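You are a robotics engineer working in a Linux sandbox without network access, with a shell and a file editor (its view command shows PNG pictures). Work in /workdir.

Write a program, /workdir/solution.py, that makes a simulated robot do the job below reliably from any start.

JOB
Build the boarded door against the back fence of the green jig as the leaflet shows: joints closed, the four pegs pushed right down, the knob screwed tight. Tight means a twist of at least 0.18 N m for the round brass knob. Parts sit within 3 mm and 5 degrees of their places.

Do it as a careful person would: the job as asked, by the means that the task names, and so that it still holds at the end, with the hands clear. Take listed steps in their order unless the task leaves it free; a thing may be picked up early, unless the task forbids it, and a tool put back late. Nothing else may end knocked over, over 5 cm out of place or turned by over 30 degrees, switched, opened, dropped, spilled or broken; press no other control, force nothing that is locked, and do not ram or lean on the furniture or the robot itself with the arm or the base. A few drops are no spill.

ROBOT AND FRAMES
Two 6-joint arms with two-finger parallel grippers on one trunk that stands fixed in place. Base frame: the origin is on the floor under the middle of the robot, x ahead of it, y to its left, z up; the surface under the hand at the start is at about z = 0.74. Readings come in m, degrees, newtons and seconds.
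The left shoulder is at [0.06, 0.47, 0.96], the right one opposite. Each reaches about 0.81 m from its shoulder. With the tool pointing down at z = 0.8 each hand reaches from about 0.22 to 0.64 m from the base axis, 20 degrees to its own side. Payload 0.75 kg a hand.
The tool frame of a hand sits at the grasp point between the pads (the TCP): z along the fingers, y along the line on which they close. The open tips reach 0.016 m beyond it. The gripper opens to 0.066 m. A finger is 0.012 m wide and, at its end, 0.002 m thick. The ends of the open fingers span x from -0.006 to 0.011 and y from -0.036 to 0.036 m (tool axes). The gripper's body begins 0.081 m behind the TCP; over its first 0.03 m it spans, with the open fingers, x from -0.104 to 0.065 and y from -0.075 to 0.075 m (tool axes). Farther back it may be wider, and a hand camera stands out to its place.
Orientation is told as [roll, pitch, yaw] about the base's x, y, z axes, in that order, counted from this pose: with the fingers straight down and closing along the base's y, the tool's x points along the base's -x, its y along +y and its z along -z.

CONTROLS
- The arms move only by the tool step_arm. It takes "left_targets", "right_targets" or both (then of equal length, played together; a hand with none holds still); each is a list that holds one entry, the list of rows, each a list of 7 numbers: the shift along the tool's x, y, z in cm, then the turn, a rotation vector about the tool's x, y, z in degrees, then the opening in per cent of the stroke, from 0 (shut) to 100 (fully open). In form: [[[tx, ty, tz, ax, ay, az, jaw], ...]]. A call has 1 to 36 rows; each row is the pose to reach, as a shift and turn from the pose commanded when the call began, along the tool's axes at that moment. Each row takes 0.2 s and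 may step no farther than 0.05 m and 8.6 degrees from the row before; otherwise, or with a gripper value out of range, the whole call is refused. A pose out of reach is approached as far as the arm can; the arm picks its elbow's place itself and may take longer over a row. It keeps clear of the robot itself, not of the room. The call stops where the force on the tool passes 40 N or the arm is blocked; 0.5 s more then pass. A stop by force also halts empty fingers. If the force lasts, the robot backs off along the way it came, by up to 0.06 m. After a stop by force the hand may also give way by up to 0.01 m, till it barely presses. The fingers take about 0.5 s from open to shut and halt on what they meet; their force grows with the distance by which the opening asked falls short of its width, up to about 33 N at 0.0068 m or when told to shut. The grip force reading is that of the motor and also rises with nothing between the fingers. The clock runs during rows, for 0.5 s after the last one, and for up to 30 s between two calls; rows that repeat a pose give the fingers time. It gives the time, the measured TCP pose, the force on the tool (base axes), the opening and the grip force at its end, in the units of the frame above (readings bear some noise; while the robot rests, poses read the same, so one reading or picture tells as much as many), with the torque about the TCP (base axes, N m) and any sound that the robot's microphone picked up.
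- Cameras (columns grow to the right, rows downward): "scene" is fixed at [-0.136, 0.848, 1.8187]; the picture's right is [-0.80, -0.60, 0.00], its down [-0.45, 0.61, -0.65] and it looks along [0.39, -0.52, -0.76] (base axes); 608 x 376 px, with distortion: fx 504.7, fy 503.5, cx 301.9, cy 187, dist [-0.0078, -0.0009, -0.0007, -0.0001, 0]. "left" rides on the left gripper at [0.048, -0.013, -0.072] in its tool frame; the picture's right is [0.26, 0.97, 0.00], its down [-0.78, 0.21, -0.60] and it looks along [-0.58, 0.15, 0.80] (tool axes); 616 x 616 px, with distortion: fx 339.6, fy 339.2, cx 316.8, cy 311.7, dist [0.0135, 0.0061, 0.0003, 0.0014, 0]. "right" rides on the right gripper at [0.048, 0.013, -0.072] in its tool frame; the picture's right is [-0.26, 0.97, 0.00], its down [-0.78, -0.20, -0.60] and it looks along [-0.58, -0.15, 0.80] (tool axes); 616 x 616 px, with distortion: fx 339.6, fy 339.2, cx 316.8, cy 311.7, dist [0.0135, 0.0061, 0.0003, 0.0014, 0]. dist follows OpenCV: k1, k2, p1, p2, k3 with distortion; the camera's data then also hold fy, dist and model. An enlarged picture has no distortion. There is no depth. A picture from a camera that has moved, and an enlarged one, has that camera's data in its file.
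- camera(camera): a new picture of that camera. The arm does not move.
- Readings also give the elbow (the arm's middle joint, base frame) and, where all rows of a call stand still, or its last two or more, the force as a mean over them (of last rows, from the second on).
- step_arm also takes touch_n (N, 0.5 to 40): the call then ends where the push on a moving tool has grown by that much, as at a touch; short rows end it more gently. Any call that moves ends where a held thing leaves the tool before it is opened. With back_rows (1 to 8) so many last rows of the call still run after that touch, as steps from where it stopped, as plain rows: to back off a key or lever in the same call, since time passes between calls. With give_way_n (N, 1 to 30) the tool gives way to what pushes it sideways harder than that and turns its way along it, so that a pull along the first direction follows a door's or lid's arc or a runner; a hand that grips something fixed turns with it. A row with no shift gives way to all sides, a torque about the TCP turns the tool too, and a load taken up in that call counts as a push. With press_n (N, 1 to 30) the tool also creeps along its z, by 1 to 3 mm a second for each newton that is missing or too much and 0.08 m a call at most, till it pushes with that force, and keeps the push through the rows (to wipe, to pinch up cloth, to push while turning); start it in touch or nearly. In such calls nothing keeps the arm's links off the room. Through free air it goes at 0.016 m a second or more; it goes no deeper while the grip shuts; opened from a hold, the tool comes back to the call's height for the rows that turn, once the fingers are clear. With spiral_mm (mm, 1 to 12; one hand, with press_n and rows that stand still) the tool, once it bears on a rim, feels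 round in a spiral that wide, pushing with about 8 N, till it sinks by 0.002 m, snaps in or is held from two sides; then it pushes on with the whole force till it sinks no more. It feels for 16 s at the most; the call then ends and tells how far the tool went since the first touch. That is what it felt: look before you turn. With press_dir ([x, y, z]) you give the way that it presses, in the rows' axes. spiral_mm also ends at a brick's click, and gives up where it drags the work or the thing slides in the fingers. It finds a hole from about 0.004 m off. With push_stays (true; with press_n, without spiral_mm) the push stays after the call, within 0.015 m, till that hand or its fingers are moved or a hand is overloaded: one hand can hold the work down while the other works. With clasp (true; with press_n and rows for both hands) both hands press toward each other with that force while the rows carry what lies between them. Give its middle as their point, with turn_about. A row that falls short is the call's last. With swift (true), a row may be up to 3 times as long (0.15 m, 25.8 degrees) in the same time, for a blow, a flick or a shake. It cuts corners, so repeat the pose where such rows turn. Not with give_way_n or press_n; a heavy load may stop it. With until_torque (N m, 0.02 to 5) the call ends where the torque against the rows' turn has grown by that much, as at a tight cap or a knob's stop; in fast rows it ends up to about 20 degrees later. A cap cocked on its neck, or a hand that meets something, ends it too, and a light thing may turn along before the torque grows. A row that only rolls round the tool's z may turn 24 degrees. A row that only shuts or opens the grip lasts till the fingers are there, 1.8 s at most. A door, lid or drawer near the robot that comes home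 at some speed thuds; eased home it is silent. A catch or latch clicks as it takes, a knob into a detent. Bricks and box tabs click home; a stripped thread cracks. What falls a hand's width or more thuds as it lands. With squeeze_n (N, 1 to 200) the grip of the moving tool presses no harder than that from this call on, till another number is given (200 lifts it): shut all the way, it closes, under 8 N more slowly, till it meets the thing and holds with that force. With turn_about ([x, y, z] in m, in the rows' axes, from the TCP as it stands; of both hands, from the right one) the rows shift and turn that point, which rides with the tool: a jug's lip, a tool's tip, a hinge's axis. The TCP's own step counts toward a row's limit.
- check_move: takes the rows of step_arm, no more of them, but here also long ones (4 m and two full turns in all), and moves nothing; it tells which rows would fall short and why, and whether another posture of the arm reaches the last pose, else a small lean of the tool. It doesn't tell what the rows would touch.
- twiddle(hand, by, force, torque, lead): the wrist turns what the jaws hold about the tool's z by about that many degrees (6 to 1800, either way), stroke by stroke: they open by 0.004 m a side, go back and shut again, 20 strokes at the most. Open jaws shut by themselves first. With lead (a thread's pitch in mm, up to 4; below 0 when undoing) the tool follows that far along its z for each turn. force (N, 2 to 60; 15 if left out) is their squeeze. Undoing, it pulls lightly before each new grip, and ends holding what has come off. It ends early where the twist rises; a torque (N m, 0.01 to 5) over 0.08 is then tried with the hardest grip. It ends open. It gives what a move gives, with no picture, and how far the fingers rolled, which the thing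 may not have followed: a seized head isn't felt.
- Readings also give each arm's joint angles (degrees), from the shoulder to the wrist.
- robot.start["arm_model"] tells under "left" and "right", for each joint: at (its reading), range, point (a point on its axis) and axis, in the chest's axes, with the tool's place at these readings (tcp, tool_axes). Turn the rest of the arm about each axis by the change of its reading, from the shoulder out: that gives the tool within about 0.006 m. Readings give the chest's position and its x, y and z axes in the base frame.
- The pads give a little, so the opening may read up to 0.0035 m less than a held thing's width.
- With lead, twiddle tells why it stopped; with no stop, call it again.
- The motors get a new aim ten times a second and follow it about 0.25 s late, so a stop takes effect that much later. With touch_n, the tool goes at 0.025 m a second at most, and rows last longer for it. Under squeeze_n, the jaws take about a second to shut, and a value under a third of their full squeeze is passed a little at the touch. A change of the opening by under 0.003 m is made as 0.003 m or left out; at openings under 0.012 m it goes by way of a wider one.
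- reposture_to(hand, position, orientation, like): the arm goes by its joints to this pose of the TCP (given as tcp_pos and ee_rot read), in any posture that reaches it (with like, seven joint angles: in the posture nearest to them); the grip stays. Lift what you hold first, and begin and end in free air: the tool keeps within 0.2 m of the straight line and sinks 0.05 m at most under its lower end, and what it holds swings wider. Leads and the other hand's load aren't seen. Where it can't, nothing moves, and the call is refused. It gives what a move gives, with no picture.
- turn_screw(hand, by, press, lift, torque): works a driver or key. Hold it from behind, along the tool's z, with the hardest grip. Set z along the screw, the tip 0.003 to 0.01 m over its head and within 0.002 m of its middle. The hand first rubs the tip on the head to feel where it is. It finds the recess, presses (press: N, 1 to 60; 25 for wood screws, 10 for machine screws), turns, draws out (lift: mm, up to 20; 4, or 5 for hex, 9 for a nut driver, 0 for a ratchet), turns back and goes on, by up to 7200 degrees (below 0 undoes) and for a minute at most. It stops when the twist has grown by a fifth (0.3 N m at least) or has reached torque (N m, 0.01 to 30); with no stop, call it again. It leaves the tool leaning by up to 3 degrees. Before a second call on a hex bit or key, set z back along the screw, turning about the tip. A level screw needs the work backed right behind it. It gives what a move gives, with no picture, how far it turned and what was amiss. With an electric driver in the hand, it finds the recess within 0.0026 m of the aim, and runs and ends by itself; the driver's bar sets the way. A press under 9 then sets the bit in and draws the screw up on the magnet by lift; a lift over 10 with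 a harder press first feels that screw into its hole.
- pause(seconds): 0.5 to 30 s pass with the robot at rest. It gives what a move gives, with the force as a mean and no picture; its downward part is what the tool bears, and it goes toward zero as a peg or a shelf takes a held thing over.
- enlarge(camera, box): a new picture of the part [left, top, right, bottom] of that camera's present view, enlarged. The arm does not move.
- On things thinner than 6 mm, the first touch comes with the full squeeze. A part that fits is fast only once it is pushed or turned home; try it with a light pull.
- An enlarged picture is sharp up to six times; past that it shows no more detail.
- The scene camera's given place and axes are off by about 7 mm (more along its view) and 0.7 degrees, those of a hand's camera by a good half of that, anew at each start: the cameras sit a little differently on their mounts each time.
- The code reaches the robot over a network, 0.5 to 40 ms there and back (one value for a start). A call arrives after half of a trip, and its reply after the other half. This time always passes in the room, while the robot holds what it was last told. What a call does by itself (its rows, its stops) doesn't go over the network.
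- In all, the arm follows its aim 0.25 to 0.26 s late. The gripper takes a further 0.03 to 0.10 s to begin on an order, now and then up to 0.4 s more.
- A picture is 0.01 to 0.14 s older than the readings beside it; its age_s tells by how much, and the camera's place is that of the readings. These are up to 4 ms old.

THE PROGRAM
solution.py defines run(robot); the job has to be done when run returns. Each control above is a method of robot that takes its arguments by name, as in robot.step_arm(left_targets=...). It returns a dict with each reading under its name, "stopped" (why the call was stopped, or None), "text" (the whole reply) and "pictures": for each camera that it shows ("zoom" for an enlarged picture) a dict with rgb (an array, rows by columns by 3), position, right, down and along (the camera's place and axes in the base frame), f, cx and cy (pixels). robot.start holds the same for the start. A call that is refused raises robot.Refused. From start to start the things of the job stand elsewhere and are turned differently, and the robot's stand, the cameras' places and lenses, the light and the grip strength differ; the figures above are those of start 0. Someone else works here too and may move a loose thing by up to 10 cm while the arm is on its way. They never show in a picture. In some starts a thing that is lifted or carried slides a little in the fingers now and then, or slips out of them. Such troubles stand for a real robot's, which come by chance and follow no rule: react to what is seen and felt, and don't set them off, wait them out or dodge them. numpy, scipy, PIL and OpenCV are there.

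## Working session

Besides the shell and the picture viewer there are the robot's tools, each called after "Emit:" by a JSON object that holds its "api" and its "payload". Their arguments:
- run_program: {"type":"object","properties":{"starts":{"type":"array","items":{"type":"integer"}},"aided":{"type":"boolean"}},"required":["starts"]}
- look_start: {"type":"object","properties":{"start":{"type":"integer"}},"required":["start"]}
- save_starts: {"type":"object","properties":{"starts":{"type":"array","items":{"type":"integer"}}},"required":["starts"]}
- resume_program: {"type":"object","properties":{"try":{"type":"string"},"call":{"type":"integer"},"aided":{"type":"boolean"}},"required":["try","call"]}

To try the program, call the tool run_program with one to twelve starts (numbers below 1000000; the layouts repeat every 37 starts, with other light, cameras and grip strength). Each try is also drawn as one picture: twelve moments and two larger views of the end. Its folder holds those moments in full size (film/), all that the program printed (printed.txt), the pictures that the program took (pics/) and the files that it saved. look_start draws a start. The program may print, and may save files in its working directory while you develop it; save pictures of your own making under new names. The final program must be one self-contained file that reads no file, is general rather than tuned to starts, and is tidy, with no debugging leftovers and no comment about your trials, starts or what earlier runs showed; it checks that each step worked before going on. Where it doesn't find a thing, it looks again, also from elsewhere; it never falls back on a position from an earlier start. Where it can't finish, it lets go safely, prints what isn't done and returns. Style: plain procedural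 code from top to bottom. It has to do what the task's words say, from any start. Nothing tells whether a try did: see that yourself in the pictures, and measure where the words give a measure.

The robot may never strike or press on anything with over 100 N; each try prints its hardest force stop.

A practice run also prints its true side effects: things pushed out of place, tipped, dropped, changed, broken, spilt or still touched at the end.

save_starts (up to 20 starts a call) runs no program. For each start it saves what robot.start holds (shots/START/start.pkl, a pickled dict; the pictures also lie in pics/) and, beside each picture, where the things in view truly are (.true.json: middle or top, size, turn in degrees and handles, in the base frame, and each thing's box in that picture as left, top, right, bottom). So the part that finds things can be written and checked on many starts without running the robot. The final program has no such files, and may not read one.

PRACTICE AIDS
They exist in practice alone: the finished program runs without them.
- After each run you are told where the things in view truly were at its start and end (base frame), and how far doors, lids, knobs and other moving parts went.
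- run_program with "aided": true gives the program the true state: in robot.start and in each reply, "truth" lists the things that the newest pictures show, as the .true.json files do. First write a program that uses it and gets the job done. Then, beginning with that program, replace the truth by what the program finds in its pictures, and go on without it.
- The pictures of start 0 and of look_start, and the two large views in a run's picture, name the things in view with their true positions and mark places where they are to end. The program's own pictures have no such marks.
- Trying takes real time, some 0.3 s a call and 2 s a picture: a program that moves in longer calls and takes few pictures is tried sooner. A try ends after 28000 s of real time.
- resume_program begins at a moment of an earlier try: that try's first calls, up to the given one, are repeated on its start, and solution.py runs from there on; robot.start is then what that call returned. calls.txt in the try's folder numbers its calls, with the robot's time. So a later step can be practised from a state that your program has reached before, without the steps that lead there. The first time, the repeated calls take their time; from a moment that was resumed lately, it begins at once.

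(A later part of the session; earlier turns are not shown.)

View /tmp/s.png

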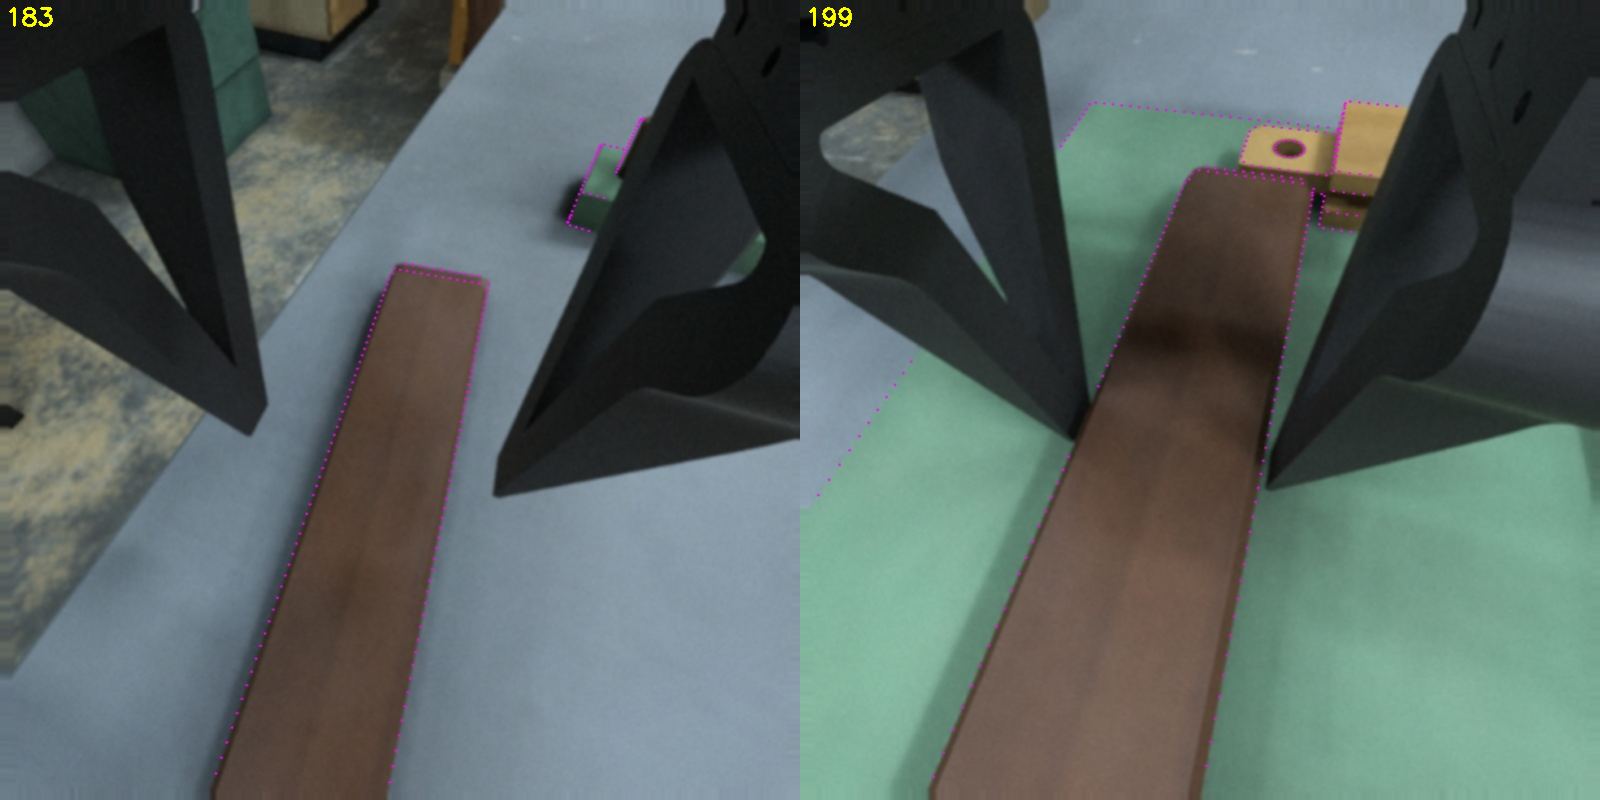

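```bash
cd /workdir && ls && wc -l src/*.py dev/*.py && cat src/10_geom.py src/20_shapes.py src/30_filter.py
```

```text
__pycache__
dev
ed.py
mk
pics
runs
sh.py
shots
solution.py
src
start0
   139 src/10_geom.py
   152 src/20_shapes.py
   110 src/30_filter.py
   284 src/40_vision.py
   157 src/50_motion.py
   132 src/55_plan.py
   121 src/60_search.py
    18 src/65_survey.py
   199 src/70_bars.py
    15 dev/a2.py
     7 dev/a3.py
    53 dev/a4.py
    30 dev/a5.py
    16 dev/a6.py
    24 dev/a7.py
    77 dev/a8.py
    36 dev/base0.py
    34 dev/e1.py
    26 dev/e2.py
    29 dev/e3.py
    36 dev/e4.py
    40 dev/fitdim.py
    21 dev/j1.py
    40 dev/j2.py
    17 dev/k1.py
    15 dev/k2.py
    25 dev/kin0.py
    53 dev/lib.py
     6 dev/pp.py
    15 dev/sheet.py
    23 dev/t1.py
    32 dev/t2.py
    39 dev/t3.py
    13 dev/t4.py
    18 dev/t5.py
    13 dev/t6.py
    26 dev/t7.py
     7 dev/t8.py
     7 dev/v1.py
   135 dev/vis0.py
    98 dev/wrap.py
    17 dev/x1.py
    13 dev/x2.py
     7 dev/x3.py
  2375 total
"""Builds the boarded door in the green jig.

Everything is seen with the two hand cameras.  Edge models of the things are
fitted to the pictures, and one Kalman filter holds the poses of the things
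together with the errors of the arms.  Lengths are in metres and angles in
radians, except in the drawings of the parts, which are in millimetres.
"""
import cv2
import numpy as np
from scipy.spatial.transform import Rotation

MM = 1e-3
DEG = np.pi / 180
HANDS = ('left', 'right')
SIDE = {'left': 1, 'right': -1}
TABLE = 0.740
PLATE = TABLE + 12 * MM
UP = np.array([0.0, 0.0, 1.0])
RANDOM = np.random.default_rng(0)


class Trouble(Exception):
    """A step that could not be done."""


# ---------------------------------------------------------------- geometry

def rx(a):
    c, s = np.cos(a), np.sin(a)
    return np.array([[1, 0, 0], [0, c, -s], [0, s, c]])


def ry(a):
    c, s = np.cos(a), np.sin(a)
    return np.array([[c, 0, s], [0, 1, 0], [-s, 0, c]])


def rz(a):
    c, s = np.cos(a), np.sin(a)
    return np.array([[c, -s, 0], [s, c, 0], [0, 0, 1]])


def frame(position=(0, 0, 0), axes=np.eye(3)):
    pose = np.eye(4)
    pose[:3, :3], pose[:3, 3] = axes, position
    return pose


def inverse(pose):
    return frame(-pose[:3, :3].T @ pose[:3, 3], pose[:3, :3].T)


def apply(pose, points):
    return np.asarray(points) @ pose[:3, :3].T + pose[:3, 3]


def shifted(pose, shift):
    return frame(pose[:3, 3] + shift, pose[:3, :3])


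def twist(step):
    """The pose given by a shift and a rotation vector."""
    return frame(step[:3], Rotation.from_rotvec(step[3:]).as_matrix())


def untwist(pose):
    return np.r_[pose[:3, 3], Rotation.from_matrix(pose[:3, :3]).as_rotvec()]


def unit(vector):
    return vector / (np.linalg.norm(vector, axis=-1, keepdims=True) + 1e-12)


def wrap(angle):
    return (angle + np.pi) % (2 * np.pi) - np.pi


def heading(pose):
    return np.arctan2(pose[1, 0], pose[0, 0])


def turn_between(start, end):
    """The shortest rotation that takes one unit vector to another."""
    normal = np.cross(start, end)
    angle = np.arctan2(np.linalg.norm(normal), start @ end)
    return Rotation.from_rotvec(angle * unit(normal)).as_matrix()


def spread(shift_mm, turn_deg):
    """Standard deviations of a pose, each given for all axes or for each."""
    return np.r_[np.ones(3) * shift_mm * MM, np.ones(3) * turn_deg * DEG]


def lying(shift_mm, turn_deg):
    """Standard deviations for a thing that lies flat on a known surface."""
    return spread(np.array([shift_mm, shift_mm, 0.1]), np.array([0.05, 0.05, turn_deg]))


# -------------------------------------------------------------- kinematics

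SHOULDER = {hand: np.array([0.06, 0.47 * SIDE[hand], 0.96]) for hand in HANDS}
ELBOW = np.array([0.05955, 0, 0.3])
UPPER_ARM, FOREARM, WRIST = np.linalg.norm(ELBOW), 0.3, 0.1997
ELBOW_BEND = np.arctan2(ELBOW[0], ELBOW[2])
JOINT_LOW = np.array([-150, -90, 30, -100, 12, -170]) * DEG
JOINT_HIGH = np.array([150, 67, 165, 100, 122, 170]) * DEG
DOWN = np.diag([-1.0, 1.0, -1.0])


def forward(hand, q):
    axes = rz(q[0]) @ ry(q[1])
    point = SHOULDER[hand] + axes @ ELBOW
    axes = axes @ ry(q[2])
    point = point + FOREARM * axes[:, 2]
    axes = axes @ rz(q[3]) @ ry(q[4]) @ rz(q[5])
    return frame(point + WRIST * axes[:, 2], axes)


def joints(hand, pose):
    """Joint angles for a pose; the arm is straight for one out of reach."""
    wrist = pose[:3, 3] - WRIST * pose[:3, 2] - SHOULDER[hand]
    reach = np.linalg.norm(wrist)
    squares = UPPER_ARM ** 2 - FOREARM ** 2 + reach ** 2
    lift = np.arccos(min(1, squares / (2 * UPPER_ARM * reach)))
    fold = np.arcsin(min(1, UPPER_ARM * np.sin(lift) / FOREARM))
    q0 = np.arctan2(wrist[1], wrist[0])
    q1 = np.arctan2(np.hypot(*wrist[:2]), wrist[2]) - lift - ELBOW_BEND
    q2 = lift + fold + ELBOW_BEND
    rest = (rz(q0) @ ry(q1 + q2)).T @ pose[:3, :3]
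    return np.array([q0, q1, q2, np.arctan2(rest[1, 2], rest[0, 2]),
                     np.arccos(np.clip(rest[2, 2], -1, 1)),
                     np.arctan2(rest[2, 1], -rest[2, 0])])


def read_pose(reply, hand):
    turn = Rotation.from_euler('xyz', reply[hand + '_ee_rot'], degrees=True)
    return frame(reply[hand + '_tcp_pos'], turn.as_matrix() @ DOWN)


# --------------------------------------------------- drawings of the things
# A part has its origin under its middle and its length along x.  Mortises and
# grooves are on its +y side.

def rect(x0, x1, y0, y1):
    return [(x0, y0), (x1, y0), (x1, y1), (x0, y1)]


def circle(x, y, radius, count=16):
    turns = np.arange(count) * 2 * np.pi / count
    return [(x + radius * np.cos(a), y + radius * np.sin(a)) for a in turns]


def prism(outline, bottom, top, colour=None):
    """A convex solid: the normals and offsets of its faces, and its corners."""
    corners = np.array(outline, float)
    sides = np.roll(corners, -1, 0) - corners
    normals = unit(np.c_[sides[:, 1], -sides[:, 0], np.zeros(len(sides))])
    normals *= np.sign(normals[0, :2] @ (corners[0] - corners.mean(0)))
    offsets = np.r_[(normals[:, :2] * corners).sum(1), top, -bottom]
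    return dict(normals=np.r_[normals, [UP, -UP]], offsets=offsets * MM, colour=colour,
                corners=np.c_[corners, np.full(len(corners), top)] * MM)


def path(outline, z):
    return [((*a, z), (*b, z)) for a, b in zip(outline, outline[1:])]


def loop(outline, z):
    return path(outline + outline[:1], z)


def posts(outline, bottom, top):
    return [((*corner, bottom), (*corner, top)) for corner in outline]


def block(outline, bottom, top):
    return (loop(outline, bottom) + loop(outline, top)
            + posts(outline, bottom, top))


def lathe(profile):
    """Points on a convex turned body, given as (radius, height) pairs."""
    return MM * np.array([(*point, z) for radius, z in profile
                          for point in circle(0, 0, radius, 48)])


def along_lines(lines, pitch):
    """Evenly spaced points on straight lines, and the lines' directions."""
    points, ways = [np.zeros((0, 3))], [np.zeros((0, 3))]
    for start, end in np.array(lines, float):
        count = max(1, round(np.linalg.norm(end - start) / pitch))
        shares = (np.arange(count)[:, None] + 0.5) / count
        points.append(start + shares * (end - start))
        ways.append(np.tile(unit(end - start), (count, 1)))
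    return np.vstack(points) * MM, np.vstack(ways)


def drawing(colour, size, solids, lines, turned=(), pitch=3):
    points, ways = along_lines(lines, pitch)
    return dict(colour=colour, size=np.array(size) * MM, solids=solids,
                points=points, ways=ways, turned=list(turned))


def draw_stile(studded):
    body = rect(-130, 130, -20, 20)
    lines = block(body, 0, 20)
    for x in (-110, 110):
        lines += loop(circle(x, 5, 4.9), 20)
        mouth = [(a, 20, z) for a, z in rect(x - 13, x + 13, 5.5, 14.5)]
        lines += list(zip(mouth, mouth[1:] + mouth[:1]))
    stud = [lathe([(3, 20), (3, 34), (2, 35)])] if studded else []
    return drawing('wood', (260, 40, 20), [prism(body, 0, 20)], lines, stud)


def draw_rail():
    body = rect(-60, 60, -20, 20)
    solids = [prism(body, 0, 20)]
    lines = loop(body, 0) + loop(body, 20) + posts(body[:2], 0, 20)
    lines += path(body[2:], 6.3) + path(body[2:], 13.7)
    for end in (-1, 1):
        tenon = [(end * x, y) for x, y in ((60, -12), (87, -12), (90, -9),
                                           (90, 9), (87, 12), (60, 12))]
        solids.append(prism(tenon, 6.7, 13.3))
        lines += loop(tenon, 13.3) + path(tenon, 6.7)
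        lines += loop(circle(end * 75, 0, 5), 13.3)
    return drawing('wood', (180, 40, 20), solids, lines)


def draw_board(colour):
    body = [(-89.4, -17.5), (-87, -20), (87, -20), (89.4, -17.5)]
    body += [(-x, -y) for x, y in body]
    top = rect(-89.4, 89.4, -17.7, 17.7)
    lines = loop(body, 0) + path(body[1:3], 13.8) + path(body[5:7], 13.8)
    lines += path(top[1:3], 16) + path([top[3], top[0]], 16)
    for end in (-1, 1):
        lines += path([(end * 89.4, -20), (end * 96.2, -20)], 11.3)
        lines += path([(end * 89.4, 20), (end * 96.2, 20)], 11.3)
        for z in (7, 13):
            lines += path([(end * 96.2, -17), (end * 96.2, 17)], z)
    solids = [prism(body, 0, 13.8), prism(top, 0, 16), prism(rect(-96.2, 96.2, -17, 17), 7, 13),
              prism(rect(-96.2, 96.2, -20, 20), 8.7, 11.3)]
    return drawing(colour, (192, 40, 16), solids, lines)


def draw_jig():
    """The origin is on the plate, at the middle of the back fence's face."""
    plate, back = rect(-265, 19.5, -152, 152), rect(0, 19.5, -152, 152)
    solids = [prism(plate, -12, 0), prism(back, 0, 14.6, 'fence')]
    lines = block(plate, -12, 0) + loop(back, 14.6) + posts(back, 0, 14.6)
    lines += path([(0, -131), (0, 131)], 0)
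    for side in (-1, 1):
        fence = [(x, side * y) for x, y in ((0, 130.8), (-120, 130.8), (-140.3, 136.2),
                                            (-140.3, 151.5), (0, 151.5))]
        solids.append(prism(fence, 0, 7.7, 'fence'))
        lines += path(fence, 7.7) + path(fence[:4], 0) + posts(fence[2:4], 0, 7.7)
    return drawing('green', (285, 304, 15), solids, lines, pitch=4)


def draw_stand(length, width):
    body = rect(-length / 2, length / 2, -width / 2, width / 2)
    return drawing('green', (length, width, 18), [prism(body, 0, 18)],
                   block(body, 0, 18))


# The corners of a finger at its tip and 40 mm behind it, in the tool's axes.
FINGER_TIP = MM * np.array([(-1.34, 0.17, 16), (8.29, 0.17, 16),
                            (8.29, 1.97, 16), (-1.34, 1.97, 16)])
FINGER_ROOT = MM * np.array([(-15.3, 3.94, -24), (17.5, 4.32, -24),
                             (16.59, 18.84, -24), (-15.3, 12, -24)])


def finger(opening, side, share):
    """The section of a finger at that share of the way from tip to root."""
    corners = FINGER_TIP + share * (FINGER_ROOT - FINGER_TIP)
    return (corners + [0, 0.49 * opening, 0]) * [1, side, 1]


PEGS = ('peg 1', 'peg 2', 'peg 3', 'peg 4')
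PEG = drawing('dark', (10, 10, 36), [prism(circle(0, 0, 4.6, 8), 1, 35)], [],
              [lathe([(4, 0), (5, 1), (5, 35), (4, 36)])])
SHAPES = {
    'jig': draw_jig(),
    'plain stile': draw_stile(False), 'studded stile': draw_stile(True),
    'left rail': draw_rail(), 'right rail': draw_rail(),
    'first pale board': draw_board('pale'), 'dark board': draw_board('dark'),
    'last pale board': draw_board('pale'),
    'peg block': draw_stand(136, 40), 'knob block': draw_stand(116, 48),
    **{name: PEG for name in PEGS},
}


# -------------------------------------------------------- the Kalman filter
# The state comes in slots of six numbers.  An arm has four: the offsets of its
# joints, of its base and of its camera, and a flex that changes as it moves.
# A thing has one: its offset from the pose at which it was last anchored.

SLOTS = 40
FLEX = spread(0.8, 0.22)
state = np.zeros(6 * SLOTS)
covariance = np.zeros((6 * SLOTS, 6 * SLOTS))
arms, things, slots = {}, {}, {}


def slot(key):
    first = 6 * slots.setdefault(key, len(slots))
    return slice(first, first + 6)


def reset_slot(key, deviations):
    part = slot(key)
    state[part] = covariance[part] = covariance[:, part] = 0
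    covariance[part, part] = np.diag(deviations ** 2)


def loosen(key, deviations):
    covariance[slot(key), slot(key)] += np.diag(deviations ** 2)


def start_arm(hand, reply):
    side = SIDE[hand]
    seen = reply['pictures'][hand]
    u, _, v = np.linalg.svd(np.c_[seen['right'], seen['down'], seen['along']])
    tool = read_pose(reply, hand)
    arms[hand] = dict(q=joints(hand, tool), flexed_at=joints(hand, tool),
                      mount=inverse(tool) @ frame(seen['position'], u @ v),
                      opening=reply[hand + '_opening'], side=side)
    reset_slot((hand, 'joints'), np.array([1.3, 1, 1.4, 3, 2.2, 2.6]) * DEG)
    reset_slot((hand, 'base'), spread(np.array([6, 3, 3]), 0.1))
    reset_slot((hand, 'camera'), spread(4, 0.4))
    reset_slot((hand, 'flex'), FLEX)


def let_flex(hand):
    """Forget as much of the flex as the arm's travel since then warrants."""
    arm, part = arms[hand], slot((hand, 'flex'))
    travel = np.linalg.norm((arm['q'] - arm['flexed_at']) * [1, 1, 1, .5, .5, .3])
    keep = np.exp(-travel / (50 * DEG))
    arm['flexed_at'] = arm['q']
    state[part] *= keep
    covariance[part] *= keep
    covariance[:, part] *= keep
    loosen((hand, 'flex'), FLEX * np.sqrt(1 - keep ** 2))


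def tool_pose(hand, q=None):
    """Where the tool truly is when the joints read q."""
    q = arms[hand]['q'] if q is None else q
    return (twist(state[slot((hand, 'base'))])
            @ forward(hand, q + state[slot((hand, 'joints'))])
            @ twist(state[slot((hand, 'flex'))]))


def readings_for(hand, pose):
    """What the joints read when the tool truly is at this pose."""
    bare = (inverse(twist(state[slot((hand, 'base'))])) @ pose
            @ inverse(twist(state[slot((hand, 'flex'))])))
    return joints(hand, bare) - state[slot((hand, 'joints'))]


def mount(hand):
    return arms[hand]['mount'] @ twist(state[slot((hand, 'camera'))])


def camera_pose(hand, q=None):
    return tool_pose(hand, q) @ mount(hand)


def anchor(name, pose, deviations, held_by=None):
    """Say where a thing is; a held one rides with the tool from now on."""
    if held_by:
        pose = inverse(tool_pose(held_by)) @ pose
    things[name] = dict(pose=pose, held_by=held_by)
    reset_slot(name, deviations)


def pose_of(name):
    thing = things[name]
    pose = thing['pose'] @ twist(state[slot(name)])
    return tool_pose(thing['held_by']) @ pose if thing['held_by'] else pose


def linearise(function, keys):
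    """The Jacobian of a pose that depends on these slots of the state."""
    pose, jacobian = function(), np.zeros((6, len(state)))
    for key in keys:
        for i in range(slot(key).start, slot(key).stop):
            state[i] += 1e-6
            jacobian[:, i] = untwist(inverse(pose) @ function()) / 1e-6
            state[i] -= 1e-6
    return jacobian


def absorb(jacobian, information, pull):
    """Update the filter with a measured pose, given in information form."""
    shared = covariance @ jacobian.T
    gain = shared @ np.linalg.inv(np.eye(len(pull)) + information @ jacobian @ shared)
    state[:] += gain @ pull
    covariance[:] -= gain @ information @ shared.T
    covariance[:] = (covariance + covariance.T) / 2
```

```bash
cd /workdir && cat src/40_vision.py src/50_motion.py
```

```text
# ------------------------------------------------------------------ pictures

def hull_points(points):
    """Indices of the points, in camera axes, that make up their silhouette."""
    flat = points[:, :2] / np.maximum(points[:, 2:], 2 * MM)
    return cv2.convexHull(flat.astype(np.float32), returnPoints=False).ravel()


def project(view, points):
    depth = np.maximum(points[..., 2:], 2 * MM)
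    return points[..., :2] / depth * view['focal'] + view['centre']


def rays_through(view, pixels):
    return np.c_[(pixels - view['centre']) / view['focal'], np.ones(len(pixels))]


def lookup(image, pixels):
    """The image's values at these pixels; zero outside it."""
    flat = pixels.reshape(-1, 2).astype(np.float32)
    flat = np.resize(flat, (len(flat) // 1024 + 1, 1024, 2))
    values = cv2.remap(image, flat, None, cv2.INTER_LINEAR)
    values = values.reshape(-1, *image.shape[2:])[:pixels.size // 2]
    return values.reshape(*pixels.shape[:-1], *image.shape[2:])


def make_view(hand, picture):
    """A picture without distortion, with its gradients and its edges."""
    focal = np.array([picture['f'], picture.get('fy', picture['f'])])
    centre = np.array([picture['cx'], picture['cy']])
    lens = np.array([[focal[0], 0, centre[0]], [0, focal[1], centre[1]], [0, 0, 1]])
    size = picture['rgb'].shape[1::-1]
    maps = cv2.initUndistortRectifyMap(lens, np.array(picture.get('dist', [0.0] * 5)),
                                       None, lens, size, cv2.CV_32FC1)
    rgb = cv2.remap(picture['rgb'].astype(np.float32), *maps, cv2.INTER_CUBIC,
                    borderMode=cv2.BORDER_REPLICATE)
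    rgb = cv2.GaussianBlur(rgb, (0, 0), 0.8)
    view = dict(hand=hand, q=arms[hand]['q'], opening=arms[hand]['opening'],
                camera=camera_pose(hand), focal=focal, centre=centre, rgb=rgb,
                dx=cv2.Sobel(rgb, cv2.CV_32F, 1, 0) / 8,
                dy=cv2.Sobel(rgb, cv2.CV_32F, 0, 1) / 8)
    strongest = (view['dx'] ** 2 + view['dy'] ** 2).argmax(2)[..., None]
    dx, dy = (np.take_along_axis(view[key], strongest, 2)[..., 0] for key in ('dx', 'dy'))
    edges = cv2.Canny((16 * dx).astype(np.int16), (16 * dy).astype(np.int16),
                      30, 60, L2gradient=True) > 0
    slant = np.arctan2(dy, dx)
    view['distance'] = np.stack([
        np.minimum(255, 4 * cv2.distanceTransform(
            np.uint8(~(edges & (np.abs(np.sin(slant - k * np.pi / 8)) < 0.33))),
            cv2.DIST_L2, 3)) for k in range(8)]).astype(np.uint8)
    mask_fingers(view)
    sort_colours(view)
    return view


def ramp(values, low, high):
    return np.clip((values - low) / (high - low), 0, 1)


def sort_colours(view):
    """Say for each pixel how green, wooden, dark and pale it is."""
    level = view['rgb'].clip(0, 255)
    logs, light = np.log(level + 3), level.mean(2)
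    red, yellow = logs[..., 0] - logs[..., 1], logs[..., 1] - logs[..., 2]
    arm = arms[view['hand']]
    plate = (yellow - red > 0.3) & (red < -0.1) & (light > 80) & (level.max(2) < 245)
    if 'tint' not in arm and plate.sum() > 20000:
        arm['tint'] = np.median(red[plate]) + 0.18, np.median(yellow[plate]) - 0.2
    tint = arm.get('tint', (-0.06, 0.02))
    red, yellow = red - np.float32(tint[0]), yellow - np.float32(tint[1])
    view['green'] = ramp(yellow - red, 0.14, 0.26) * ramp(red, -0.04, -0.1) * ramp(light, 15, 30)
    view['dark'] = (ramp(red, 0.12, 0.22) * ramp(light, 165, 145) * ramp(light, 10, 18)
                    * np.maximum(ramp(yellow - red, 0.16, 0.08), ramp(light, 60, 40)))
    view['wood'] = ramp(yellow, 0.2, 0.3) * ramp(red, -0.04, 0.02) * (1 - view['dark'])
    view['pale'] = np.maximum(ramp(red + yellow, 0.04, 0.11) * ramp(light, 110, 160),
                              ramp(level[..., 0], 240, 251)) * (1 - view['wood']) * (1 - view['green'])


def mask_fingers(view):
    clear = np.zeros(view['rgb'].shape[:2], np.uint8)
    clear[7:-7, 7:-7] = 1
    for side in (-1, 1):
        corners = np.vstack([finger(view['opening'], side, share) for share in (0, 1.75)])
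        corners = apply(inverse(mount(view['hand'])), corners)
        outline = project(view, corners[hull_points(corners)])
        cv2.fillConvexPoly(clear, outline.round().astype(np.int32), 0)
    view['clear'] = cv2.erode(clear, np.ones((7, 7), np.uint8)).astype(np.float32)


def cast(rays, scene):
    """At what multiple of each ray the scene is met, and the colour there."""
    nearest, colours = np.full(len(rays), np.inf), np.full(len(rays), 'table')
    for shape, pose in scene:
        eye, ways = inverse(pose)[:3, 3], rays @ pose[:3, :3]
        for solid in shape['solids']:
            slope = ways @ solid['normals'].T + 1e-12
            meet = (solid['offsets'] - 0.2 * MM - solid['normals'] @ eye) / slope
            enter = np.where(slope < 0, meet, 0).max(1)
            hit = enter < np.minimum(nearest, np.where(slope > 0, meet, np.inf).min(1))
            nearest[hit], colours[hit] = enter[hit], solid['colour'] or shape['colour']
    return nearest, colours


def outline_of(shape, pose):
    """Edge points and their directions, for a shape at a pose in camera axes."""
    points, ways = [shape['points']], [shape['ways']]
    for body in shape['turned']:
        ring = body[hull_points(apply(pose, body))] / MM
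        more = along_lines(list(zip(ring, np.roll(ring, -1, 0))), 1.5)
        points.append(more[0])
        ways.append(more[1])
    return np.vstack(points), np.vstack(ways)


def visible_edges(view, shape, pose, scene):
    """Edge points in view, with their pixels, normals and pixel Jacobians."""
    points, ways = outline_of(shape, pose)
    seen = apply(pose, points)
    pixels = project(view, seen)
    tangents = project(view, apply(pose, points + MM * ways)) - pixels
    keep = (seen[:, 2] > 20 * MM) & (lookup(view['clear'], pixels) > 0.9)
    keep &= np.linalg.norm(tangents, axis=1) * seen[:, 2] > 0.25 * MM * view['focal'][0]
    keep[keep] = cast(seen[keep], scene)[0] > 1
    points, pixels, tangents = points[keep], pixels[keep], unit(tangents[keep])
    flow = np.stack([project(view, apply(pose @ twist(step), points)) - pixels
                     for step in 1e-5 * np.eye(6)], -1) / 1e-5
    return points, pixels, tangents @ [[0, 1], [-1, 0]], flow


def nearest_edges(view, pixels, normals, reach):
    """How far along each normal the picture has an edge, and how clear it is."""
    steps = np.arange(-reach - 0.5, reach + 0.6, 0.5)
    probes = pixels[:, None] + steps[:, None] * normals[:, None]
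    slope = 0
    for aside in (-1.5, 0, 1.5):
        at = probes + aside * normals[:, None] @ [[0, 1], [-1, 0]]
        slope = slope + (lookup(view['dx'], at) * normals[:, None, :1]
                         + lookup(view['dy'], at) * normals[:, None, 1:]) / 3
    slope = np.linalg.norm(slope, axis=2)
    before, peak, after = slope[:, :-2], slope[:, 1:-1], slope[:, 2:]
    merit = np.sqrt(peak) * np.exp(-1.4 * (steps[1:-1] / reach) ** 2)
    merit *= (peak >= before) & (peak > after) & (peak > 1.8)
    best = np.arange(len(pixels)), merit.argmax(1)
    before, peak, after = before[best], peak[best], after[best]
    fine = 0.25 * (before - after) / np.minimum(before - 2 * peak + after, -1e-6)
    return steps[1:-1][best[1]] + fine.clip(-1, 1), np.minimum(peak / 6, 1) * (merit[best] > 0)


def agreement(view, shape, pose, scene, changes, blur, most):
    """How well edges and colours agree with the view, for each change of pose."""
    points, pixels, normals, _ = visible_edges(view, shape, pose, scene)
    if len(points) < 6:
        return np.zeros(len(changes))
    some = RANDOM.permutation(len(points))[:most]
    points, pixels, normals = points[some], pixels[some], normals[some]
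    aside = normals * RANDOM.uniform(2, 2 + 2 * blur, (len(points), 1))
    depth = np.tile(apply(pose, points)[:, 2:], (2, 1))
    probes = rays_through(view, np.r_[pixels + aside, pixels - aside]) * depth
    colours = cast(probes, scene)[1]
    expected = np.where(colours == shape['colour'], 1.0, -1.0) * bool(shape['solids'])
    expected[(colours == 'fence') & (shape['colour'] != 'green')] = 0
    points = np.r_[points, apply(inverse(pose), probes)]
    turns = pose[:3, :3] @ Rotation.from_rotvec(changes[:, 3:]).as_matrix()
    seen = points @ turns.transpose(0, 2, 1) + apply(pose, changes[:, :3])[:, None]
    u, v = (project(view, seen) + 0.5).clip(0, len(view['clear']) - 1).astype(int).T
    clear, count = view['clear'][v, u], len(pixels)
    slants = np.round(np.arctan2(normals[:, 1], normals[:, 0]) * 8 / np.pi).astype(int) % 8
    distance = view['distance'][slants[:, None], v[:count], u[:count]] / 4
    edges = (1 / (1 + (distance / blur) ** 2) - 0.4) * clear[:count]
    paint = (view[shape['colour']][v[count:], u[count:]] - 0.5) * clear[count:]
    return (edges.sum(0) + expected @ paint) / most


def moved(items, step):
    return [(shape, pose @ twist(part)) for (shape, pose), part in zip(items, step.reshape(-1, 6))]


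def rough_fit(view, items, prior, others):
    """The offsets of the items, within the prior, that agree best with the view."""
    root = np.linalg.cholesky(prior + 1e-14 * np.eye(len(prior)))
    doubts = np.concatenate([
        np.linalg.norm(visible_edges(view, *item, items + others)[3] @ rows, axis=(1, 2))
        for item, rows in zip(items, np.split(root, len(items)))])
    best = np.zeros(len(prior))
    if len(doubts) < 12:
        return best
    blur, tries = 0.3 * doubts.mean(), 1.2 * RANDOM.normal(size=(2000, len(prior)))
    for _ in range(int(np.clip(4 + 3 * np.log2(blur + 0.1), 2, 14))):
        now = moved(items, root @ best)
        changes = np.split((tries - best) @ root.T, len(items), 1)
        merit = np.mean([agreement(view, *item, now + others, change, max(blur, 1.0),
                                   max(50, 160 // len(items)))
                         for item, change in zip(now, changes)], 0)
        elite = tries[np.argsort(0.002 * (tries ** 2).sum(1) / len(items) - merit)[:25]]
        best, blur = elite[0], 0.7 * blur
        scatter = RANDOM.normal(size=(480, 25)) @ (elite - elite.mean(0)) / 5
        scatter *= RANDOM.uniform(0.2, 1.3, (480, 1))
        scatter[np.arange(0, 480, 4), RANDOM.integers(len(prior), size=120)] += RANDOM.normal(0, 0.6, 120)
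        tries = np.r_[elite, np.repeat(elite[:12], 40, 0) + scatter]
    return root @ best


def fine_fit(view, items, prior, others, step):
    """Gauss-Newton fit of the edges; says which share of each item's were found."""
    size = len(prior)
    for reach in (4, 3, 2.5, 2, 1.5, 1.5):
        now, slopes, misses, weights = moved(items, step), [], [], []
        for i, item in enumerate(now):
            _, pixels, normals, flow = visible_edges(view, *item, now + others)
            miss, clearness = nearest_edges(view, pixels, normals, reach)
            slopes.append(np.zeros((len(miss), size)))
            slopes[i][:, 6 * i:6 * i + 6] = np.einsum('ni,nij->nj', normals, flow)
            misses.append(miss + slopes[i] @ step)
            weights.append(clearness * 40 / max(40, len(miss)) / 0.5 ** 2)
        slope, miss = np.vstack(slopes), np.concatenate(misses)
        for _ in range(3):
            weight = np.concatenate(weights) / (1 + ((miss - slope @ step) / (0.3 * reach)) ** 2)
            information, pull = slope.T @ (slope * weight[:, None]), slope.T @ (weight * miss)
            step = np.linalg.solve(np.eye(size) + prior @ information, prior @ pull)
    found = [np.sum((np.abs(m - s @ step) < 0.9) & (w > 0)) / max(len(m), 15)
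             for s, m, w in zip(slopes, misses, weights)]
    return dict(step=step, found=np.array(found), information=information, pull=pull,
                surprise=step @ np.linalg.solve(prior + 1e-14 * np.eye(size), step))


def scene_in(view, names):
    """These things, with their poses in the axes of the view's camera."""
    to_camera = inverse(camera_pose(view['hand'], view['q']))
    return [(SHAPES[name], to_camera @ pose_of(name)) for name in names]


def in_sight(view, name):
    """How many of a thing's edge points the view should show."""
    return len(visible_edges(view, *scene_in(view, [name])[0], scene_in(view, things))[0])


def measure(view, names):
    """Fit known things to a view together, without touching the filter."""
    hand, jacobians = view['hand'], []
    for name in names:
        keys = [name, (hand, 'camera')]
        keys += [(arm, key) for key in ('joints', 'base', 'flex')
                 for arm in {hand, things[name]['held_by'] or hand}]
        jacobians.append(linearise(lambda: scene_in(view, [name])[0][1], keys))
    jacobian = np.vstack(jacobians)
    prior = jacobian @ covariance @ jacobian.T
    items = scene_in(view, names)
    others = scene_in(view, [name for name in things if name not in names])
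    step = rough_fit(view, items, prior, others)
    return dict(fine_fit(view, items, prior, others, step), jacobian=jacobian)


def track(view, names, enough=0.6):
    """Correct the filter by a view; gives those of the things that were seen."""
    names = [name for name in names if name in things and in_sight(view, name) >= 20]
    while names:
        fit = measure(view, names)
        if fit['found'].min() >= enough and fit['surprise'] < 30 + 10 * len(names):
            absorb(fit['jacobian'], fit['information'], fit['pull'])
            break
        del names[fit['found'].argmin()]
    view['camera'] = camera_pose(view['hand'], view['q'])
    return names


def fit_fingers(view):
    """Find how the camera sits on the hand from the fingers' silhouettes."""
    hand = view['hand']
    pose, lines = inverse(mount(hand)), []
    jacobian = linearise(lambda: inverse(mount(hand)), [(hand, 'camera')])
    for side in (-1, 1):
        corners = np.vstack([finger(view['opening'], side, share) for share in (0, 0.6)])
        ring = list(hull_points(apply(pose, corners)))
        lines += [corners[[a, b]] / MM for a, b in zip(ring, ring[1:] + ring[:1]) if min(a, b) < 4]
    items = [(drawing('dark', (0, 0, 0), [], lines, pitch=1), pose)]
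    whole = dict(view, clear=np.ones_like(view['clear']))
    prior = jacobian @ covariance @ jacobian.T
    fit = fine_fit(whole, items, prior, [], rough_fit(whole, items, prior, []))
    if fit['found'][0] > 0.75:
        absorb(jacobian, fit['information'], fit['pull'])
        mask_fingers(view)
    return fit['found'][0] > 0.75


# -------------------------------------------------------------------- motion
# A joint comes to rest off its aim, by its sag and, against the way it last
# went, by its friction.  Aims allow for that, and each move improves the figures.

JOINT_SLACK = np.array([0.04, 0.04, 0.06, 0.1, 0.1, 0.25]) * DEG
STIFFNESS = np.array([72, 200, 200, 60, 100, 12])
STROKE = 66 * MM
link, recent = {}, []


def call(control, **arguments):
    """Use one of the robot's controls and take in its readings."""
    reply = getattr(link['robot'], control)(**arguments)
    for hand in HANDS:
        if hand + '_ee_rot' in reply:
            arms[hand].update(q=joints(hand, read_pose(reply, hand)),
                              opening=reply[hand + '_opening'],
                              force=np.array(reply[hand + '_contact_force']),
                              moment=np.array(reply[hand + '_moment']))
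    return reply


def lag(hand, q, ways):
    """How far from their aims the joints rest after going these ways (0: still)."""
    pose = forward(hand, q)
    out = np.hypot(*(pose[:2, 3] - SHOULDER[hand][:2]))
    lean = pose[:2, 2] @ [np.cos(q[0]), np.sin(q[0])]
    sag = np.array([0, 2.35 * out, 0.55, 0, 0.5 * lean, 0]) * DEG
    friction = np.array([0.28, 1.5 * out, 0.48, 0.13, 0.2, 0.36]) * DEG
    learnt = arms[hand]['learnt']
    return sag + learnt[0] - ways * (friction + learnt[1])


def bend(hand, q, force):
    """How far the joints give under that force at the tool."""
    moves = [forward(hand, q + step)[:3, 3] - forward(hand, q)[:3, 3] for step in 1e-6 * np.eye(6)]
    return np.dot(moves, force) / 1e-6 / STIFFNESS


def send(aims, **options):
    """Play lists of joint aims, one for each hand; says why it stopped, if it did."""
    poses = {hand: [forward(hand, q) for q in [arms[hand]['aim']] + path]
             for hand, path in aims.items()}
    rows = {hand: path[:1] for hand, path in poses.items()}
    for i in range(len(next(iter(aims.values())))):
        steps = {hand: untwist(inverse(path[i]) @ path[i + 1]) for hand, path in poses.items()}
        count = 1 + int(max(max(np.linalg.norm(step[:3]) / 0.048, np.linalg.norm(step[3:]) / (8.3 * DEG))
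                            for step in steps.values()))
        for hand, step in steps.items():
            rows[hand] += [poses[hand][i] @ twist(step * k / count) for k in range(1, count + 1)]
    for first in range(0, len(rows[hand]) - 1, 20):
        targets = {}
        for hand, path in rows.items():
            steps = [untwist(inverse(path[first]) @ pose) for pose in path[first + 1:first + 21]]
            targets[hand + '_targets'] = [[
                [*map(float, step / spread(10, 1)), float(100 * arms[hand]['jaw'] / STROKE)]
                for step in steps]]
        stopped = call('step_arm', **targets, **options)['stopped']
        for hand in aims:
            arms[hand]['aim'] = arms[hand]['q'] if stopped else aims[hand][-1]
        if stopped:
            return stopped
    return None


def eased(length, pace):
    """Shares of a way of that length, in steps that start softly and end slowly."""
    steps = [min(0.7 * MM, length)]
    while sum(steps) < length:
        steps.insert(0, min(2.3 * steps[0], pace, 0.6 * (length - sum(steps)) + 0.3 * pace))
    return np.cumsum(steps) / sum(steps)


def follow(paths, force, **options):
    """Lead the joints along paths of readings, allowing for their lag and a load."""
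    aims = {}
    for hand, path in paths.items():
        arm, aims[hand] = arms[hand], []
        arm['ways'], turned_at = np.zeros(6), arm['q']
        for i, q in enumerate(path):
            going = np.abs(q - turned_at) > JOINT_SLACK
            arm['ways'] = np.where(going, np.sign(q - turned_at), arm['ways'])
            turned_at = np.where(going, q, turned_at)
            aims[hand].append(q - lag(hand, q, arm['ways'])
                              + bend(hand, q, force) * min(1, (i + 1) / min(3, len(path))))
    return send(aims, **options)


def glide(goals, pace=35 * MM, force=np.zeros(3), **options):
    """Move tools in straight lines to true poses; says why it stopped, if it did."""
    ends = {hand: (arms[hand]['q'], readings_for(hand, pose)) for hand, pose in goals.items()}
    length = max(max(np.linalg.norm(forward(hand, a)[:3, 3] - forward(hand, b)[:3, 3]),
                     0.25 * np.abs(b - a).max()) for hand, (a, b) in ends.items())
    paths = {hand: [] for hand in goals}
    for share in eased(length + 1e-6, pace):
        for hand, (a, b) in ends.items():
            q = a + share * (b - a)
            pose = forward(hand, q)
            pose[:3, 3] = (1 - share) * forward(hand, a)[:3, 3] + share * forward(hand, b)[:3, 3]
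            paths[hand].append(q + wrap(joints(hand, pose) - q))
    return follow(paths, force, **options)


def learn(hand):
    """Improve the sag and friction of those joints that have just moved freely."""
    arm = arms[hand]
    miss = (arm['q'] - arm['aim'] - lag(hand, arm['q'], arm['ways'])).clip(-DEG, DEG)
    arm['learnt'] += [0.3 * miss * arm['ways'] ** 2, -0.12 * miss * arm['ways']]


def off_by(hand, pose):
    """How far the tool is from a pose, a degree counting as two millimetres."""
    miss = untwist(inverse(pose) @ tool_pose(hand))
    return max(np.linalg.norm(miss[:3]), np.linalg.norm(miss[3:]) / DEG * 2 * MM)


def go(goals, within=6 * MM, pace=35 * MM):
    """Move tools through free air until they are that near their poses."""
    for _ in range(8):
        stopped = glide(goals, pace)
        if stopped:
            raise Trouble('the arm stopped: ' + stopped)
        for hand in goals:
            learn(hand)
        goals = {hand: pose for hand, pose in goals.items() if off_by(hand, pose) > within}
        if not goals:
            break


def set_jaws(hand, opening, **options):
    if abs(opening - arms[hand]['jaw']) > 0.5 * MM:
        arms[hand]['jaw'] = opening
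        send({hand: [arms[hand]['aim']] * 2}, **options)


def rest_pose(hand):
    return frame([0.30, 0.46 * SIDE[hand], 1.0], DOWN)


def wake(hand):
    """Bring an arm to rest by its joints, which also tells where it is aimed."""
    pose = rest_pose(hand)
    call('reposture_to', hand=hand, position=list(map(float, pose[:3, 3])), orientation=[0, 0, 0])
    arms[hand].update(aim=joints(hand, pose), learnt=np.zeros((2, 6)), jaw=STROKE)


def look(hand):
    picture = call('camera', camera=hand)['pictures'][hand]
    let_flex(hand)
    view = make_view(hand, picture)
    if view['opening'] > 60 * MM:
        fit_fingers(view)
        arms[hand]['window'] = {key: view[key] for key in ('clear', 'focal', 'centre')}
    recent[:] = recent[-15:] + [view]
    return view
```

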